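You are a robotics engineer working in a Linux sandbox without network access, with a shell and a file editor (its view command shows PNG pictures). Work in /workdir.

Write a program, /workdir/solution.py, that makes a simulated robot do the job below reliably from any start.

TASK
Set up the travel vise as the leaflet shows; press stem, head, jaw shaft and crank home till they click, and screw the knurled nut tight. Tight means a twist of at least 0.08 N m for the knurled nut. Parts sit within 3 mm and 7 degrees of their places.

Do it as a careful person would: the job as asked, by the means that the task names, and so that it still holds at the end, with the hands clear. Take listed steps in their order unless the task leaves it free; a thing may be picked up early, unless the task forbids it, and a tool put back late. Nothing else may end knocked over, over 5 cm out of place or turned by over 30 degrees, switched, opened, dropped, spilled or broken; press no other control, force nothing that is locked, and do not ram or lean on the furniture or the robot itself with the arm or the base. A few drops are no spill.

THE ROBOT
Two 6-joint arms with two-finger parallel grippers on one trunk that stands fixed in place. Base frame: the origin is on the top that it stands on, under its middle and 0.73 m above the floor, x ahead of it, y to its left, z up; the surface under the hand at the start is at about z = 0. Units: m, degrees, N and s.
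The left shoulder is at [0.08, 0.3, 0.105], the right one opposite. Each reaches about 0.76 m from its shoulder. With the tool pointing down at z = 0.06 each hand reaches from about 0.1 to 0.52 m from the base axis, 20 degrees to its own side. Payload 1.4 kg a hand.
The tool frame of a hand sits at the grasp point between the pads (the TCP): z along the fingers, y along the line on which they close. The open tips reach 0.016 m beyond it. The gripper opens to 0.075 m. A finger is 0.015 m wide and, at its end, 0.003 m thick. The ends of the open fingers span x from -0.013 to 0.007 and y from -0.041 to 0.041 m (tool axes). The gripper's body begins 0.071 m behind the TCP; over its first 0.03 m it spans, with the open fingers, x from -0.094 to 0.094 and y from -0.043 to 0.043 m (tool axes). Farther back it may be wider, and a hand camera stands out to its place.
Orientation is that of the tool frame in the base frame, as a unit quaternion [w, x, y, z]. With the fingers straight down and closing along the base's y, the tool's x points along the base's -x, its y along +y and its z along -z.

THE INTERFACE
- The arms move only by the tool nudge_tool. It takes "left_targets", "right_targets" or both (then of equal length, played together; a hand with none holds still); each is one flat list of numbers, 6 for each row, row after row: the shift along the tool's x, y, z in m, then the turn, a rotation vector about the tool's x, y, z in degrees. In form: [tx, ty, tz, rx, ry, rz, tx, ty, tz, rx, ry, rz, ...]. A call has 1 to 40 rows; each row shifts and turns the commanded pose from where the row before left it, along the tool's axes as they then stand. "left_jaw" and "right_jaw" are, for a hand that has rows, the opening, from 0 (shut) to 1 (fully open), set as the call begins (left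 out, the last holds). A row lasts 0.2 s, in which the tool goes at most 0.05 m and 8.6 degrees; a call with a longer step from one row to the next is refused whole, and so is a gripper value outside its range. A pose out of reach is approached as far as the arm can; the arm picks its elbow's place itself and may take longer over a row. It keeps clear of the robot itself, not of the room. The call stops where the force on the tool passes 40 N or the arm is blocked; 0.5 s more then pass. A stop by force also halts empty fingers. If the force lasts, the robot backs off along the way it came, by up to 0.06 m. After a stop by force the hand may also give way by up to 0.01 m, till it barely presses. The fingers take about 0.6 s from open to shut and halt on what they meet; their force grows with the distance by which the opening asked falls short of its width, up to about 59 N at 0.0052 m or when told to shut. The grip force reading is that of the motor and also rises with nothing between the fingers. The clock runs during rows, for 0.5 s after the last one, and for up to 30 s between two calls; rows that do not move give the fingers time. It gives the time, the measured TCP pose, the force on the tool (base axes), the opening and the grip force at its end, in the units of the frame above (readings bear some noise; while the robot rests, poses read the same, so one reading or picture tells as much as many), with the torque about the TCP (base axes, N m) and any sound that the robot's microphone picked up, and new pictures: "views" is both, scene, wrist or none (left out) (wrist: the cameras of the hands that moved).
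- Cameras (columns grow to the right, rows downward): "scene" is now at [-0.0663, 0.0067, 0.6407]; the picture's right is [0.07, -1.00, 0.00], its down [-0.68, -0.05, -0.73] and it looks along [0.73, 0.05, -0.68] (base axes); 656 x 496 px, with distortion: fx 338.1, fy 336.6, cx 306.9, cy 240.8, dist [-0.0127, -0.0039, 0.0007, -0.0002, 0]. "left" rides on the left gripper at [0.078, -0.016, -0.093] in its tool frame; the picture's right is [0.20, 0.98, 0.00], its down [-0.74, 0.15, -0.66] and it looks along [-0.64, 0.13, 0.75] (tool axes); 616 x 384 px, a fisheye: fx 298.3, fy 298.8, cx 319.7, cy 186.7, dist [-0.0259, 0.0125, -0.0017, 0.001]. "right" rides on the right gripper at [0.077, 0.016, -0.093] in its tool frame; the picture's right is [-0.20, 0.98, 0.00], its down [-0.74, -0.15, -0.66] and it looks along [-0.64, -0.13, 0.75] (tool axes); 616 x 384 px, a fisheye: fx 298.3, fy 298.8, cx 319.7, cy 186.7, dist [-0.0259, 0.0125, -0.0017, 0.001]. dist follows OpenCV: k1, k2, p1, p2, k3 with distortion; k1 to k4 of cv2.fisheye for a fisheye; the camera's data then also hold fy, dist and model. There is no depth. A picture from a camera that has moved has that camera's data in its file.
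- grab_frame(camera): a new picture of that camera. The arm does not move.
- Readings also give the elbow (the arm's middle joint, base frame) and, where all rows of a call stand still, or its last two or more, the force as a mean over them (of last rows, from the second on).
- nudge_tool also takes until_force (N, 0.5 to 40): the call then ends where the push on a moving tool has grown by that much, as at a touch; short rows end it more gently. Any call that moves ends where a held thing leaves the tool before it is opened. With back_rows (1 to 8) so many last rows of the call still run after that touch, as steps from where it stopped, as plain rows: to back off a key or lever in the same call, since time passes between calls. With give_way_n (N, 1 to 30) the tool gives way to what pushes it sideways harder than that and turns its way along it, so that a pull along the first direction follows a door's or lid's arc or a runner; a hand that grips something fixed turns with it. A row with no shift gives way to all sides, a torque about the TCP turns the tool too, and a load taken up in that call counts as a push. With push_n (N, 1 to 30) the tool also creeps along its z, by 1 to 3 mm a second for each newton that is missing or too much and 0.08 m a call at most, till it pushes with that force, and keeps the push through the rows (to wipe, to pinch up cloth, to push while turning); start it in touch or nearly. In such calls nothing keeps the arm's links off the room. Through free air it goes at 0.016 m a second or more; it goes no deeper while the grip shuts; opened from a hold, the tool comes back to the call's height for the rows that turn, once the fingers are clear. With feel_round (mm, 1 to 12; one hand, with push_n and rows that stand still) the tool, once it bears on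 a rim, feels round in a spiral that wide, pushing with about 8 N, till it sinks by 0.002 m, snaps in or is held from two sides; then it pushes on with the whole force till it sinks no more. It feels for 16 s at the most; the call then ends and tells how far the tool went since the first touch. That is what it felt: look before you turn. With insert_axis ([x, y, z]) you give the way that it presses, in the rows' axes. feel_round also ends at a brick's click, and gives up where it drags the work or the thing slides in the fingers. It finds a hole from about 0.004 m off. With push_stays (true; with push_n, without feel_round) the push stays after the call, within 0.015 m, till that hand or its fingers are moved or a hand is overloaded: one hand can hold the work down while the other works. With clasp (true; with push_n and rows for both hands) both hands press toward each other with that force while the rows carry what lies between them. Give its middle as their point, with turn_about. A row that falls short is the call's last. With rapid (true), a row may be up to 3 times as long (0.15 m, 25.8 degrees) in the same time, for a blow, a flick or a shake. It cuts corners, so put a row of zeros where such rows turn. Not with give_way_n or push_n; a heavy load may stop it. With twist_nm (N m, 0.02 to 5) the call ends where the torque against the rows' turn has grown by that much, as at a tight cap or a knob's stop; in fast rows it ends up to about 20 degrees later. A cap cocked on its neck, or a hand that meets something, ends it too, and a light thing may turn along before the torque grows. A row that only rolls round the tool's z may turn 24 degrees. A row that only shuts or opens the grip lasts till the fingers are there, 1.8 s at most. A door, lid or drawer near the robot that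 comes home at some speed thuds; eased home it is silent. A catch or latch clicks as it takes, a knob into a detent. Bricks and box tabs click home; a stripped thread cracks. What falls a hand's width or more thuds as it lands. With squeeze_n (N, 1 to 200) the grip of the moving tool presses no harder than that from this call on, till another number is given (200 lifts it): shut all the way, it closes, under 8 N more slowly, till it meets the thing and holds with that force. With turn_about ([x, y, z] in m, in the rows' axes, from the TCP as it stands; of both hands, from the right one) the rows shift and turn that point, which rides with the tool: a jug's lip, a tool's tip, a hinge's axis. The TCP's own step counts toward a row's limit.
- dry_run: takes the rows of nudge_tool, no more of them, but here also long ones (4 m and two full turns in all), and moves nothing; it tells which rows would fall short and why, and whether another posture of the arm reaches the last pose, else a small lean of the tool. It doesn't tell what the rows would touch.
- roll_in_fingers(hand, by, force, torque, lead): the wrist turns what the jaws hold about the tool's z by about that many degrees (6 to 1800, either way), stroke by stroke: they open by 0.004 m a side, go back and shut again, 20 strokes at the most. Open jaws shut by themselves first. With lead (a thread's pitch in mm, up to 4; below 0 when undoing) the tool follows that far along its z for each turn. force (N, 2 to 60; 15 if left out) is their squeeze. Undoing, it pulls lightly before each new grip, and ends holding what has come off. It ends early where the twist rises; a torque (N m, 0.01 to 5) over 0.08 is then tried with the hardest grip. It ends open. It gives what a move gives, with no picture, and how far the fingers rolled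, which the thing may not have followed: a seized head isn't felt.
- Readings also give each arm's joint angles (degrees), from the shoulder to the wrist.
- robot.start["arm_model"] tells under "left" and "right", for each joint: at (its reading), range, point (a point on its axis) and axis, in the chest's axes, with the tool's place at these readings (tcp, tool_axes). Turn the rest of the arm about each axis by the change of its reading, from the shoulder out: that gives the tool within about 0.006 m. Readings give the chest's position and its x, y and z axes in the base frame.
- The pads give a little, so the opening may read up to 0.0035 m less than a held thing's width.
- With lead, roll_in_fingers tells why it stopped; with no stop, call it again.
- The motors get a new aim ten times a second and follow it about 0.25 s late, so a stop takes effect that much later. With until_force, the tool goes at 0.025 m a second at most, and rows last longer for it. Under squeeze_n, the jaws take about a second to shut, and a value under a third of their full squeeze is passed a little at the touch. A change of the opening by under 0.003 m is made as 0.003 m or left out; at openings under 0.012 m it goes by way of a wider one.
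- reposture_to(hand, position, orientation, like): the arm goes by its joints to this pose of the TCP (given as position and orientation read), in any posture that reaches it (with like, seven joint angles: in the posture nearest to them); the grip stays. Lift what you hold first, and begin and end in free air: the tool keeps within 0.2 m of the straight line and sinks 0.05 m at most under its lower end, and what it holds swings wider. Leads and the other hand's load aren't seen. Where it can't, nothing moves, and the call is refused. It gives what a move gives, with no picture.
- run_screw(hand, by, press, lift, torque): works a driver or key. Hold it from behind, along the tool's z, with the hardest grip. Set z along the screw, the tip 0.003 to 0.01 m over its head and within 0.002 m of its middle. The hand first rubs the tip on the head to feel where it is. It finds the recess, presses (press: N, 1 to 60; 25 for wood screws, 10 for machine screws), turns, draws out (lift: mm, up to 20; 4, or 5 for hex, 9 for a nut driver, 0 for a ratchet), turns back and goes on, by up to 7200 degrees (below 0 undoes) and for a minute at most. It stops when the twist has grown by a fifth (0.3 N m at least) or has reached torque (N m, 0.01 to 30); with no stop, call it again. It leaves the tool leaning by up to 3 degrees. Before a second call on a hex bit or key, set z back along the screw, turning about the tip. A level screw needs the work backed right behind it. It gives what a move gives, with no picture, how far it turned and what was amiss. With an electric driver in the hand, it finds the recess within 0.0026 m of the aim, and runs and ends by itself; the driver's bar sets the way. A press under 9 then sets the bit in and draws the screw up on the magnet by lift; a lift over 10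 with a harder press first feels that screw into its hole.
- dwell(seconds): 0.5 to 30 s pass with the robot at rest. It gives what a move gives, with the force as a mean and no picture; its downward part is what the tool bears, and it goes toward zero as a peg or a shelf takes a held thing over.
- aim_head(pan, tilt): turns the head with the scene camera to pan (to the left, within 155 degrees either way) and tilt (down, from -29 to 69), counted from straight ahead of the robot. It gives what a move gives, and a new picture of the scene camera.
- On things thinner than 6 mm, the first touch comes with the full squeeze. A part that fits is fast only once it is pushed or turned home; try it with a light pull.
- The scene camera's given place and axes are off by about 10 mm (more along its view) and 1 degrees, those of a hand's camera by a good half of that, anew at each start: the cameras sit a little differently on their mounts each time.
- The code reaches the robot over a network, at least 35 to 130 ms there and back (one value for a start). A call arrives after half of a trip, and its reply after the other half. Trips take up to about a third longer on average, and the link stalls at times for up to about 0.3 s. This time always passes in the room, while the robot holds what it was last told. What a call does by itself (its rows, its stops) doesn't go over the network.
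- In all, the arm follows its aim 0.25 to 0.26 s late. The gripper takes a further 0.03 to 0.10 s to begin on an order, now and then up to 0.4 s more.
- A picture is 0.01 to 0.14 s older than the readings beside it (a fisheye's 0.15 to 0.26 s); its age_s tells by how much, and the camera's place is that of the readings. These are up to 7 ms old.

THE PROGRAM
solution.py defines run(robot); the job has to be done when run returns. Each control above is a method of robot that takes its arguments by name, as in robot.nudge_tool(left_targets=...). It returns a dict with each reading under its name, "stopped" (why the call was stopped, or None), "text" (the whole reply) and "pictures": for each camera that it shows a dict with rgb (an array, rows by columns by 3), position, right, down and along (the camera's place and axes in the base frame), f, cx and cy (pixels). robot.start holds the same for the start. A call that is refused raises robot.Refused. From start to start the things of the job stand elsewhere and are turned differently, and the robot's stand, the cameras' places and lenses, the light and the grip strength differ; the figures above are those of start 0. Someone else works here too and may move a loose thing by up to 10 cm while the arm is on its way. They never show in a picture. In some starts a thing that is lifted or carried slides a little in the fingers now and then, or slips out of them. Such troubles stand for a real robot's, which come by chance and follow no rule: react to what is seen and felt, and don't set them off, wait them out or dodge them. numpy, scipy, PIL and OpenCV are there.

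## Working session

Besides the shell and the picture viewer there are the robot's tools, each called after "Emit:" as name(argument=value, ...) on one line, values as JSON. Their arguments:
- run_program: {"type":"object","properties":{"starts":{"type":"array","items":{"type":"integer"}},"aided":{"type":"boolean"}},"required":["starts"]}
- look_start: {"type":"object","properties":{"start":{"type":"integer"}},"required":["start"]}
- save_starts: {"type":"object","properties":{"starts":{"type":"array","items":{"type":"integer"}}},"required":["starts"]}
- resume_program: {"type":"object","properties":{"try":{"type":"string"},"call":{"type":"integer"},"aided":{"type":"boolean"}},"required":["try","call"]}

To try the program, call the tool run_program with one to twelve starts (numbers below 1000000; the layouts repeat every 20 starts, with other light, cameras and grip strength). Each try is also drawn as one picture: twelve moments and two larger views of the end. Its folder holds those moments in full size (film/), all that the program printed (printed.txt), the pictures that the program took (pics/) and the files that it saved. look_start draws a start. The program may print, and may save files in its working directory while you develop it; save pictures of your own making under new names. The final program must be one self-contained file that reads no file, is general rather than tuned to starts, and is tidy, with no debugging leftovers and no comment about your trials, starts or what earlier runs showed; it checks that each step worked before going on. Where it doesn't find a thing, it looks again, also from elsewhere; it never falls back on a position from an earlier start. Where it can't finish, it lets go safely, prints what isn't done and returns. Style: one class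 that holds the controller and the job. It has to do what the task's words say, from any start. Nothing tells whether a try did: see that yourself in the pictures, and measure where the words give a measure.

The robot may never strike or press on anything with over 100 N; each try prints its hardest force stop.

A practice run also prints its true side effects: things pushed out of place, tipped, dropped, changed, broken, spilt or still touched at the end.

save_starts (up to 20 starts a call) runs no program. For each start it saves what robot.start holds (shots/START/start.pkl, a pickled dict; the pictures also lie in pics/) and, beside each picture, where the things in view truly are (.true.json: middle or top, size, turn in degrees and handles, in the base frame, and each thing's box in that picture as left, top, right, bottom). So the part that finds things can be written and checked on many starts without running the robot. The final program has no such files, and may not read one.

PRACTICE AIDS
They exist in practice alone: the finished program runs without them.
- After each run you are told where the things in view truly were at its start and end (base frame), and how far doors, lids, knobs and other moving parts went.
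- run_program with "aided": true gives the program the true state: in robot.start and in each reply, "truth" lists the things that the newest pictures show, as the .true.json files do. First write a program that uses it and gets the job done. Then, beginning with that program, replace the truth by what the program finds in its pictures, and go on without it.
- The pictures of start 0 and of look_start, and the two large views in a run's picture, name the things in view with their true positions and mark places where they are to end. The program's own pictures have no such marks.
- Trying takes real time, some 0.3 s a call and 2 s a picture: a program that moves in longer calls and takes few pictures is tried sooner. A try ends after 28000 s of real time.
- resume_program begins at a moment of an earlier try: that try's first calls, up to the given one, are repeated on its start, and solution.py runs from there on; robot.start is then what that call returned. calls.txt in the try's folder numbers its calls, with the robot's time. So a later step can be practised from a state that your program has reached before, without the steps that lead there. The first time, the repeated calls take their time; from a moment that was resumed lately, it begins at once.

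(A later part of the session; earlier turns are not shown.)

```bash
cd /workdir; ls; wc -l src/*.py
```

```text
dev
pics
runs
shots
solution.py
src
src_047
src_050
src_052
start0
v
   184 src/a_geom.py
    86 src/b_models.py
   260 src/c_vision.py
    60 src/d_arm.py
   143 src/e_find.py
   144 src/f_grips.py
   520 src/g_class.py
   206 src/h_plan.py
   521 src/i_act.py
   101 src/j_job.py
     4 src/z_run.py
  2229 total
```

```bash
cd /workdir; cat src/a_geom.py src/b_models.py src/c_vision.py
```

```text
"""Sets up the travel vise as its leaflet shows.

Every part has a model of convex solids. The models are fitted to the edges and colours of the pictures, and
one Kalman filter holds the parts' poses together with the errors of the joints and of the cameras' mounts.
Grips and paths are planned against the same models. Lengths are in metres; the models are given in mm.
"""
import itertools
import re
from types import SimpleNamespace as Record

import cv2
import numpy as np
from scipy.spatial import ConvexHull, KDTree
from scipy.spatial.distance import cdist
from scipy.spatial.transform import Rotation

MM = 0.001
DEG = np.pi / 180
X, Y, Z = np.eye(3)


# ---------------------------------------------------------------- poses

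def unit(v):
    return v / (np.linalg.norm(v, axis=-1, keepdims=True) + 1e-12)


def pose(rotation=np.eye(3), position=(0, 0, 0)):
    m = np.eye(4)
    m[:3, :3], m[:3, 3] = rotation, position
    return m


def shift(vector):
    return pose(position=vector)


def turn(axis, degrees):
    return pose(cv2.Rodrigues(np.asarray(axis, float) * degrees * DEG)[0])


def inverse(m):
    return pose(m[:3, :3].T, -m[:3, :3].T @ m[:3, 3])


def carry(m, points):
    return points @ m[:3, :3].T + m[:3, 3]


def from_twist(twist):
    """The pose of a twist: a rotation vector, then a shift."""
    return pose(cv2.Rodrigues(np.array(twist[:3], float))[0], twist[3:])


def to_twist(m):
    return np.r_[Rotation.from_matrix(m[:3, :3]).as_rotvec(), m[:3, 3]]


def skew(v):
    return np.array([[0, -v[2], v[1]], [v[2], 0, -v[0]], [-v[1], v[0], 0.0]])


def adjoint(m):
    """Takes a small twist from the frame m into the frame in which m is given."""
    a = np.zeros((6, 6))
    a[:3, :3] = a[3:, 3:] = m[:3, :3]
    a[3:, :3] = skew(m[:3, 3]) @ m[:3, :3]
    return a


def spread(degrees, millimetres):
    """The covariance of a twist."""
    return np.diag(np.r_[np.ones(3) * degrees * DEG, np.ones(3) * millimetres * MM] ** 2)


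def gap(a, b):
    """How far two poses are apart, in metres and degrees."""
    twist = to_twist(inverse(a) @ b)
    return np.linalg.norm(twist[3:]), np.linalg.norm(twist[:3]) / DEG


def heading(m):
    return np.arctan2(m[1, 0], m[0, 0]) / DEG


# ---------------------------------------------------------------- models

COLOURS = DARK, BRASS, RED, BLUE, STEEL, WHITE, BROWN = range(7)


def solid(points, colour):
    """The convex hull of points (mm), with its faces and edges."""
    points = np.asarray(points, float) * MM
    hull = ConvexHull(points)
    normals = hull.equations[:, :3]
    edges = []
    for i, corners in enumerate(hull.simplices):
        for k, j in enumerate(hull.neighbors[i]):
            if j > i and normals[i] @ normals[j] < 0.9995:
                edges.append((*points[np.delete(corners, k)], normals[i], normals[j]))
    _, first = np.unique(np.round(hull.equations, 5) + 0.0, axis=0, return_index=True)
    corners = points[hull.vertices]
    middle = (corners.min(0) + corners.max(0)) / 2
    return Record(planes=hull.equations[first], corners=corners, edges=edges, colour=colour, middle=middle,
                  radius=np.linalg.norm(corners - middle, axis=1).max(),
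                  triangles=points[hull.simplices], normals=normals)


def box(xs, ys, zs, colour):
    return solid(list(itertools.product(xs, ys, zs)), colour)


def ring(axis, at, radius, centre=(0, 0, 0), sides=28):
    """The corners (mm) of a circle about a coordinate axis; of a square, if it has four sides."""
    angles = (np.arange(sides) + 0.5) * 2 * np.pi / sides
    radius = radius * (np.sqrt(2) if sides == 4 else 1.003)
    flat = np.c_[np.full(sides, at), radius * np.cos(angles), radius * np.sin(angles)]
    return np.roll(flat, int(np.argmax(axis)), axis=1) + centre


def turned(axis, profile, colour, centre=(0, 0, 0), sides=28):
    """A solid of revolution from (place along the axis, radius) pairs."""
    return solid(np.vstack([ring(axis, at, radius, centre, sides) for at, radius in profile]), colour)


def model(solids, holes=()):
    """Points along the edges and on the faces of a thing. A hole is its rim, its outward normal and its colour."""
    rows = []

    def add_edge(a, b, left, right, colour, kind):
        length = np.linalg.norm(b - a)
        count = int(np.ceil(length / np.clip(length / 14, 1.3 * MM, 6 * MM)))
        for t in (np.arange(count) + 0.5) / count:
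            rows.append(np.r_[a + t * (b - a), (b - a) / length, left, right, length / count, colour, kind])

    for s in solids:
        for a, b, left, right in s.edges:
            add_edge(a, b, left, right, s.colour, left @ right < 0.8)
    for rim, normal, colour in holes:
        for a, b in zip(rim * MM, np.roll(rim, 1, axis=0) * MM):
            add_edge(a, b, normal, normal, colour, 2)
    edges = np.array(rows)
    edges = edges[depth_in(solids, edges[:, :3]) < 0.1 * MM]
    triangles = np.vstack([s.triangles for s in solids])
    area = np.linalg.norm(np.cross(triangles[:, 1] - triangles[:, 0], triangles[:, 2] - triangles[:, 0]), axis=1)
    random = np.random.default_rng(0)
    chosen = np.searchsorted(np.cumsum(area), (np.arange(500) + 0.5) / 500 * area.sum())
    spots = np.einsum('nk,nkd->nd', random.dirichlet([1.5] * 3, len(chosen)), triangles[chosen])
    normals = np.vstack([s.normals for s in solids])[chosen]
    colours = np.concatenate([np.full(len(s.triangles), s.colour) for s in solids])[chosen]
    bare = depth_in(solids, spots + 0.3 * MM * normals) < 0
    for rim, normal, _ in holes:
        bare &= np.linalg.norm(spots - rim.mean(0) * MM, axis=1) > np.linalg.norm(rim[0] - rim.mean(0)) * MM
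    corners = np.vstack([s.corners for s in solids])
    middle = (corners.min(0) + corners.max(0)) / 2
    return Record(solids=solids, points=edges[:, :3], tangents=edges[:, 3:6], left=edges[:, 6:9],
                  right=edges[:, 9:12], lengths=edges[:, 12], colours=edges[:, 13].astype(int),
                  kinds=edges[:, 14].astype(int), spots=spots[bare], spot_normals=normals[bare],
                  spot_colours=colours[bare], corners=corners, middle=middle,
                  radius=np.linalg.norm(corners - middle, axis=1).max())


def depth_in(solids, points):
    """How deep points lie in the solids; negative outside."""
    return np.max([-(points @ s.planes[:, :3].T + s.planes[:, 3]).max(-1) for s in solids], axis=0)


def blocked(solids, eye, points, grow=-0.15 * MM):
    """Which of the lines from the eye to the points pass through a solid."""
    hit = np.zeros(len(points), bool)
    rays = points - eye
    lengths = np.linalg.norm(rays, axis=1)
    for s in solids:
        along = np.clip(rays @ (s.middle - eye) / lengths ** 2, 0, 1)
        near = np.nonzero(~hit & (np.linalg.norm(eye + along[:, None] * rays - s.middle, axis=1)
                                  < s.radius + abs(grow)))[0]
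        if len(near):
            rate = rays[near] @ s.planes[:, :3].T + 1e-12
            t = (grow - s.planes[:, :3] @ eye - s.planes[:, 3]) / rate
            enter, leave = np.where(rate < 0, t, 0).max(1), np.where(rate > 0, t, 1).min(1)
            hit[near] = np.maximum(enter, 0) < np.minimum(leave, 1)
    return hit


def collar(colour):
    return turned(Z, [(0, 11), (13, 11)], colour, sides=4)


def bar(start, end, colour):
    """The arm of a collar between two points (x, y)."""
    start, end = np.array(start, float), np.array(end, float)
    side = unit(end - start)[::-1] * [4, -4]
    return solid([(*(p + k * side), z) for p in (start, end) for k in (1, -1) for z in (0, 4)], colour)


def wire(start, end):
    return solid(np.vstack([ring(Z, p[2], 1.5, (p[0], p[1], 0), 6) for p in (start, end)]), STEEL)


def square_hole(at, normal, colour):
    return ring(Z, at, 5.3, sides=4), normal, colour


MODELS = {
    'pedestal': model([box((-30, 100), (-45, 45), (0, 8.5), DARK), turned(Z, [(8.5, 15.3), (32, 13)], DARK)],
                      [square_hole(32, Z, DARK)]),
    'stem': model([turned(Z, [(0, 3.8), (2, 5), (86, 5)], STEEL, sides=4),
                   turned(Z, [(86, 5), (94, 5)], RED, sides=4),
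                   turned(Z, [(94, 5), (110, 5), (112, 3.8)], STEEL, sides=4)]),
    'sleeve': model([turned(Z, [(0, 10.1), (0.9, 11), (35.1, 11), (36, 10.1)], BRASS)],
                    [square_hole(36, Z, BRASS), square_hole(0, -Z, BRASS)]),
    'rest': model([collar(RED), bar((11, 0), (138, 0), RED), wire((135, 0, 4), (135, 0, 33.5)),
                   wire((135, 0, 33.5), (135, 11, 44)), wire((135, 0, 33.5), (135, -11, 44))],
                  [square_hole(13, Z, RED), square_hole(0, -Z, RED)]),
    'screen': model([collar(BLUE), bar((8, 4.1), (95, 46.2), BLUE), box((62, 122), (44.5, 48.1), (0, 65.2), WHITE)],
                    [square_hole(13, Z, BLUE), square_hole(0, -Z, BLUE)]),
    'head': model([solid([(x, a * y, b * z) for x in (-19, 19) for y, z in ((11, 6.7), (6.7, 10.3))
                          for a in (1, -1) for b in (1, -1)], DARK),
                   box((-10.9, 10.9), (-10.9, 10.9), (-27.8, -10.3), DARK), turned(X, [(19, 9.7), (22, 9.7)], BRASS),
                   turned(Z, [(10.3, 2.5), (18.2, 2.5)], STEEL, sides=14)],
                  [(ring(X, -19, 5.1), -X, DARK), (ring(X, 22, 5.1), X, BRASS), square_hole(-27.8, -Z, DARK)]),
    'shaft': model([turned(X, [(-51.3, 3.8), (-48.5, 4.9), (0, 4.9)], STEEL), turned(X, [(0, 9), (6.8, 9)], STEEL),
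                    turned(X, [(6.8, 7), (27.8, 7)], STEEL), turned(X, [(27.8, 9), (41.5, 9)], BRASS),
                    turned(X, [(41.5, 5.6), (54, 5), (69.7, 1.5)], DARK)]),
    'crank': model([turned(X, [(-13.8, 10), (0, 10)], BRASS), box((-5.8, 0), (-5, 5), (-37.8, -8), BRASS),
                    turned(X, [(-23.8, 6), (-5.8, 6)], BROWN, centre=(0, 0, -32))], [(ring(X, 0, 5), X, BRASS)]),
    'nut': model([turned(Z, [(0, 9), (13.7, 9)], BRASS)], [(ring(Z, 0, 3), -Z, BRASS)]),
    'holder': model([box((-23, 23), (-16, 16), (-4, -2), WHITE), box((-11, 11), (-11, 11), (-2, 16), WHITE)]),
    'cradle': model([box((-45, 43.5), (-14, 14), (-24, -21), WHITE), box((-38, -32), (-8.3, 8.3), (-21, 0), WHITE),
                     box((32, 38), (-12.4, 12.4), (-21, 0), WHITE)]),
    'leaflet': model([solid([(x, y, z) for y in (-210, 210) for x, z in ((0, 1), (134, 265), (137, 263), (3, 0))],
                            WHITE)]),
}


def finger(side):
    """The finger on one side of the tool's y axis, with its pad at y = 0."""
    def section(z, far, inner, outer):
        return [(x, side * y, z) for x in (7.3, far) for y in (inner, outer)]
    knuckle, root = section(-9.6, -27.1, 0.9, 7.4), section(-45, -60.2, 3.4, 21.8)
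    return [solid(section(16, -3.2, 0.1, 2.8) + section(11.2, -8.5, 0.1, 3.7) + knuckle, DARK),
            solid(knuckle + root, DARK), solid(root + section(-53, -76, 3.4, 25) + section(-61.2, -90, 3.4, 25), DARK)]


def open_fingers(opening):
    """A model of both fingers with only those edges that stand free against the room."""
    shape = model([solid((s.corners + side * Y * opening / 2) / MM, DARK) for side in (1, -1) for s in finger(side)[:2]])
    shape.kinds[:] = 0
    shape.lengths[shape.points[:, 2] < -44.5 * MM] = 0
    return shape


def links(side):
    """The solids of an arm, for each frame of its chain."""
    return {0: [turned(Z, [(0, 48), (145, 55)], DARK, sides=8)],
            1: [box((-38, 38), (-40, 40), (0, 300), WHITE)],
            2: [box((-95, 40), (-55, 55), (-40, 80), DARK), box((-90, -30), (-32, 32), (80, 275), WHITE)],
            3: [box((-88, 30), (-36, 36), (-32, 32), DARK), box((-88, -35), (-32, 32), (32, 104), DARK)],
            6: [box((-94, 9), (-46, 46), (-88, -61), DARK),
                turned(Z, [(-196, 32), (-88, 32)], DARK, centre=(-44, 0, 0), sides=8),
                box((58, 96), (16 * side - 18, 16 * side + 18), (-118, -75), DARK),
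                box((-15, 60), (16 * side - 16, 16 * side + 16), (-125, -103), DARK)]}


FINGERS = {side: finger(side) for side in (1, -1)}
LINKS = {'left': links(-1), 'right': links(1)}
MAST = [turned(Z, [(0, 62), (25, 62)], DARK, sides=8),
        solid(np.vstack([ring(Z, 0, 32, sides=4), ring(Z, 520, 30, (-100, 0, 0), 4)]), DARK)]


# ---------------------------------------------------------------- pictures

ORIENTATIONS = 8
BLURS = (1.0, 2.2, 4.5, 9.0)


def view_of(picture):
    """A picture with its lens, the camera's pose as it is read, and its edges."""
    rgb = picture['rgb'].astype(np.float32)
    axes = Rotation.from_matrix(np.array([picture['right'], picture['down'], picture['along']]).T).as_matrix()
    plain = cv2.morphologyEx(cv2.GaussianBlur(rgb, (0, 0), 0.7), cv2.MORPH_OPEN, np.ones((3, 3), np.uint8))
    return Record(rgb=rgb, read=pose(axes, picture['position']), focal=np.array([picture['f'], picture['fy']]),
                  centre=np.array([picture['cx'], picture['cy']]), dist=np.array(picture['dist']),
                  fisheye=picture['model'] == 'fisheye', size=np.array(rgb.shape[1::-1]), maps={},
                  slopes=[cv2.Sobel(plain, -1, dx, 1 - dx, scale=0.125) for dx in (1, 0)],
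                  light=cv2.GaussianBlur(plain.mean(2), (0, 0), 2) + 40)


def project(view, points):
    """The pixels of points in the camera's frame."""
    k = view.dist
    radial = np.hypot(points[..., 0], points[..., 1]) + 1e-12
    if view.fisheye:
        angle = np.arctan2(radial, points[..., 2])
        flat = points[..., :2] * (angle * np.polyval([k[3], k[2], k[1], k[0], 1], angle ** 2) / radial)[..., None]
    else:
        flat = points[..., :2] / np.maximum(points[..., 2:], radial[..., None] / 2)
        square = (flat ** 2).sum(-1, keepdims=True)
        lean = k[3:1:-1]
        flat = flat * (np.polyval([k[4], k[1], k[0], 1], square) + 2 * (flat @ lean)[..., None]) + square * lean
    return flat * view.focal + view.centre


def rays_of(view, pixels):
    """The directions, in the camera's frame, in which pixels look."""
    def direction(flat):
        radial = np.linalg.norm(flat, axis=-1, keepdims=True) + 1e-9
        angle = radial if view.fisheye else np.arctan(radial)
        return np.concatenate([flat / radial * np.sin(angle), np.cos(angle)], axis=-1)
    flat = (pixels - view.centre) / view.focal
    for _ in range(4):
        flat = flat + (pixels - project(view, direction(flat))) / view.focal
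    return direction(flat)


def in_picture(view, points):
    pixels = project(view, points)
    return ((pixels > 4) & (pixels < view.size - 5)).all(-1) & (unit(points)[..., 2] > 0.55)


def sample(image, pixels):
    grid = pixels.astype(np.float32).reshape(len(pixels), -1, 2)
    values = cv2.remap(image, grid, None, cv2.INTER_LINEAR, borderMode=cv2.BORDER_REPLICATE)
    return values.reshape(pixels.shape[:-1] + image.shape[2:])


def ramp(values, zero, one):
    return np.clip((values - zero) / (one - zero), 0, 1)


def colour_maps(view):
    """For each colour of the models, how well each pixel fits it."""
    smooth = np.log(cv2.GaussianBlur(view.rgb, (0, 0), 0.8) + 6)
    red, blue = smooth[..., 0] - smooth[..., 1], smooth[..., 2] - smooth[..., 1]
    level = smooth.mean(2)
    level = level - np.percentile(level[::4, ::4], 70)
    grey = ramp(np.hypot(red, blue), 0.38, 0.22)
    return np.array([grey * ramp(level, -0.2, -0.45),
                     ramp(-blue - red, 0.12, 0.28) * ramp(red, -0.15, -0.05) * ramp(red + 0.4 * blue, 0.35, 0.2),
                     ramp(red + 0.7 * blue, 0.25, 0.45),
                     ramp(blue - red, 0.45, 0.7) * ramp(blue, 0.15, 0.3),
                     grey * ramp(level, -0.9, -0.4),
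                     grey * ramp(level, -0.4, -0.1),
                     ramp(red, 0.15, 0.25) * ramp(red, 0.8, 0.6)])


def edge_evidence(across, along, light):
    """How much the slopes across and along a line speak for an edge there, from 0 to 1."""
    strength = np.maximum(across - along, 0) / light ** 2
    return strength / (strength + 0.04 ** 2)


def maps_of(view, level):
    """Edge evidence by orientation, and the colour maps, both widened for a search at this level."""
    if level not in view.maps:
        if level == 0:
            gx, gy = view.slopes
            xx, xy, yy = ((a * b).sum(2) for a, b in ((gx, gx), (gx, gy), (gy, gy)))
            edges = []
            for angle in np.arange(ORIENTATIONS) * np.pi / ORIENTATIONS:
                c, s = np.float32(np.cos(angle)), np.float32(np.sin(angle))
                across = c * c * xx + 2 * c * s * xy + s * s * yy
                edges.append(edge_evidence(across, 2 * (xx + yy - across), view.light))
            view.maps[0] = np.concatenate([edges, colour_maps(view)]).astype(np.float32)
        else:
            size = 2 * int(BLURS[level] * 0.5) + 1
            view.maps[level] = np.array([
                cv2.GaussianBlur(cv2.dilate(m, np.ones((size, size), np.uint8)) if i < ORIENTATIONS else m,
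                                 (0, 0), BLURS[level] * 0.5) for i, m in enumerate(maps_of(view, 0))])
    return view.maps[level]


def pixel_motion(view, place, points):
    """The pixels of a thing's points, and how they move with a twist of the thing."""
    seen = carry(place, points)
    pixels = project(view, seen)
    by_shift = np.stack([(project(view, seen + 1e-5 * place[:3, i]) - pixels) / 1e-5 for i in range(3)], -1)
    return pixels, np.concatenate([np.cross(points[:, None], by_shift), by_shift], -1)


def screen_of(solids, place, margin):
    """Solids at a place in the camera's frame, as something that hides what lies behind it."""
    middles = carry(place, np.array([s.middle for s in solids]))
    sines = (np.array([s.radius for s in solids]) + margin) / np.linalg.norm(middles, axis=1)
    return Record(solids=solids, back=inverse(place), margin=margin, toward=unit(middles),
                  cosines=np.where(sines < 1, np.sqrt(np.abs(1 - sines ** 2)), -1))


def hidden(points, others):
    """Which points in the camera's frame lie behind one of the screens."""
    hit, rays = np.zeros(len(points), bool), unit(points)
    for other in others:
        ahead = (rays @ other.toward.T > other.cosines).any(0)
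        if ahead.any():
            hit |= blocked(itertools.compress(other.solids, ahead), other.back[:3, 3], carry(other.back, points),
                           other.margin)
    return hit


def outline(view, shape, place, others=()):
    """The edges and face spots of a thing that the camera sees, and their share of all that face it."""
    eye = inverse(place)[:3, 3]

    toward = unit(eye - shape.points)
    left, right = (toward * shape.left).sum(1), (toward * shape.right).sum(1)
    rim = left * right <= 0
    index = np.nonzero(rim | ((shape.kinds > 0) & (np.minimum(left, right) > 0.15)))[0]
    facing = (unit(eye - shape.spots) * shape.spot_normals).sum(1)
    spots = np.nonzero(facing > 0.2)[0]
    both = np.vstack([shape.points[index], shape.spots[spots]])
    bare = ~blocked(shape.solids, eye, both)
    visible = bare & in_picture(view, carry(place, both)) & ~hidden(carry(place, both), others)
    index, spots = index[visible[:len(index)]], spots[visible[len(index):]]
    points = shape.points[index]
    pixels, motion = pixel_motion(view, place, points)
    tangents = np.einsum('nij,nj->ni', motion[:, :, 3:], shape.tangents[index])
    lengths = np.linalg.norm(tangents, axis=1) * shape.lengths[index]
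    normals = unit(tangents[:, ::-1] * [1, -1])
    outward = unit(np.cross(toward[index], shape.tangents[index]))
    outward *= np.sign((outward * (shape.left + shape.right)[index]).sum(1, keepdims=True) + 1e-9)
    normals *= np.sign(np.einsum('ni,nij,nj->n', normals, motion[:, :, 3:], outward))[:, None]
    beside = points + outward * np.linalg.norm(eye - points, axis=1, keepdims=True) * 2 / view.focal[0]
    outer = rim[index] & ~blocked(shape.solids, eye, eye + 3 * (beside - eye), 0)
    return Record(points=points, pixels=pixels, motion=motion, normals=normals, lengths=lengths, outer=outer,
                  weights=lengths * np.where(outer | (shape.kinds[index] == 2), 1, 0.35), index=index,
                  colours=shape.colours[index], spots=shape.spots[spots], spot_colours=shape.spot_colours[spots],
                  spot_weights=facing[spots], share=visible.sum() / max(bare.sum(), 1))


def probes(view, seen, place, count):
    """Where to read the maps to score a fit: pixels, their motion, the maps' numbers and weights."""
    def spaced(weights, number):
        return np.searchsorted(np.cumsum(weights), (np.arange(number) + 0.5) / number * weights.sum())
    e = spaced(seen.weights, count)
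    angle = np.arctan2(seen.normals[e, 1], seen.normals[e, 0])
    groups = [(seen.pixels[e], seen.motion[e], np.rint(angle / np.pi * ORIENTATIONS).astype(int) % ORIENTATIONS, 0.6)]
    if len(seen.spots):
        shares = np.bincount(seen.spot_colours, seen.spot_weights)[seen.spot_colours]
        s = spaced(seen.spot_weights / np.sqrt(shares), count // 2)
        groups.append((*pixel_motion(view, place, seen.spots[s]), ORIENTATIONS + seen.spot_colours[s], 0.4))
    distinct = seen.lengths * (seen.outer & (seen.colours < STEEL))
    if distinct.any():
        o = spaced(distinct, count // 2)
        groups.append((seen.pixels[o] + 3.5 * seen.normals[o], seen.motion[o], ORIENTATIONS + seen.colours[o], -0.2))
    pixels, motion, layers = (np.concatenate([g[i] for g in groups]) for i in range(3))
    return pixels, motion, layers, np.concatenate([np.full(len(g[0]), g[3] / len(g[0])) for g in groups])


def scores(view, level, probe, twists):
    pixels, motion, layers, weights = probe
    moved = (twists @ motion.reshape(-1, 6).T).astype(np.float32) + (pixels.ravel() + 0.5).astype(np.float32)
    u, v = (np.clip(moved[:, i::2].astype(np.int32), 0, view.size[i] - 1) for i in range(2))
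    return maps_of(view, level).ravel()[(layers * view.size[1] + v) * view.size[0] + u] @ weights


def search(view, shape, place, covariance, others=(), particles=1200):
    """The best scoring twist within the covariance, by a swarm that narrows from coarse to fine."""
    seen = outline(view, shape, place, others)
    if seen.lengths.sum() < 15:
        return np.zeros(6), -1.0
    probe = probes(view, seen, place, 100)
    random = np.random.default_rng(0)
    root = np.linalg.cholesky(covariance)
    effect = probe[1].reshape(-1, 6) @ root
    gains, axes = np.linalg.eigh(effect.T @ effect / len(effect))
    first = min(np.searchsorted(BLURS, np.sqrt(gains[-1]) / 3), len(BLURS) - 1)
    swarm = random.normal(size=(2 * particles, 6)) * 1.2
    swarm[0] = 0
    for level in [first] + [k for k in range(first, -1, -1) for _ in range(2)]:
        value = scores(view, level, probe, swarm @ root.T) - 0.004 * (swarm ** 2).sum(1)
        best = swarm[np.argsort(-value)[:particles // 20]]
        steps = random.normal(size=(particles, 6)) / np.sqrt(3 + np.abs(gains) / (0.6 * BLURS[level]) ** 2) @ axes.T
        swarm = np.vstack([best, best[random.integers(len(best), size=particles)] + steps])
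    return root @ best[0], value.max()


def refine(view, shape, prior, covariance, twist, others=()):
    """Fits the edges to a fraction of a pixel. Gives the pose, its information matrix and its score."""
    stiffness = np.zeros((7, 7))
    stiffness[:6, :6], stiffness[6, 6] = np.linalg.inv(covariance), 1 / 0.3 ** 2
    place, swell = prior @ from_twist(twist), 0.0
    for reach in (3.5, 2.5, 2.0, 1.5):
        seen = outline(view, shape, place, others)
        if seen.lengths.sum() < 15:
            return None
        offsets = np.arange(-reach - 0.5, reach + 0.6, 0.5)
        line = seen.pixels[:, None] + offsets[:, None] * seen.normals[:, None]
        gx, gy = (sample(g, line) for g in view.slopes)
        across = ((gx * seen.normals[:, :1, None] + gy * seen.normals[:, 1:, None]) ** 2).sum(2)
        along = (gx ** 2 + gy ** 2).sum(2) - across
        slope = np.sqrt(across)
        peaks = (slope[:, 1:-1] >= slope[:, :-2]) & (slope[:, 1:-1] > slope[:, 2:])
        peak = 1 + np.argmax(peaks * slope[:, 1:-1] * np.exp(-(offsets[1:-1] / reach) ** 2), axis=1)
        n = np.arange(len(peak))
        before, top, after = (slope[n, peak + i] for i in (-1, 0, 1))
        found = offsets[peak] + np.clip(0.25 * (after - before) / np.maximum(2 * top - before - after, 1e-6), -0.5, 0.5)
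        trust = peaks.any(1) * edge_evidence(across[n, peak], 2 * along[n, peak], sample(view.light, seen.pixels))
        rows = np.c_[np.einsum('ni,nij->nj', seen.normals, seen.motion), seen.outer]
        weights = trust * seen.weights / max(6, seen.weights.sum() / 50) / 0.35 ** 2
        state = np.r_[to_twist(inverse(prior) @ place), 0]
        step = np.r_[np.zeros(6), swell]
        for _ in range(4):
            robust = weights / (1 + ((found - rows @ step) / (0.35 * reach)) ** 2) ** 2
            information = rows.T @ (rows * robust[:, None])
            step = np.linalg.solve(information + stiffness, rows.T @ (robust * found) - stiffness @ state)
        pull = rows.T @ (robust * (found - rows @ step))
        place, swell = place @ from_twist(step[:6]), step[6]
    share = information[:6, 6] / (information[6, 6] + stiffness[6, 6])
    misses = found - rows @ step
    matched = trust * np.exp(-(misses / 1.2) ** 2)
    colour = scores(view, 0, probes(view, seen, place, 160), step[None, :6])[0]
    return Record(place=place, information=information[:6, :6] - np.outer(share, information[6, :6]), pull=pull[:6],
                  edges=matched @ seen.weights / seen.weights.sum(), score=colour, length=seen.weights.sum(),
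                  holes=matched @ (seen.weights * (shape.kinds[seen.index] == 2)) / seen.weights.sum(), seen=seen)


def match(view, shape, prior, covariance, others=(), particles=600):
    """Searches and refines; a weak fit that lies far from the prior is searched once more from there."""
    fit = refine(view, shape, prior, covariance, search(view, shape, prior, covariance, others, particles)[0], others)
    if 0.4 < quality(fit) < 0.78 and np.greater(gap(prior, fit.place), (2 * MM, 2)).any():
        twist = search(view, shape, fit.place, covariance / 3, others, particles)[0]
        twist = to_twist(inverse(prior) @ fit.place @ from_twist(twist))
        fit = max(fit, refine(view, shape, prior, covariance, twist, others), key=quality)
    return fit


def quality(fit):
    return -1.0 if fit is None else (fit.edges + fit.score) / 2
```

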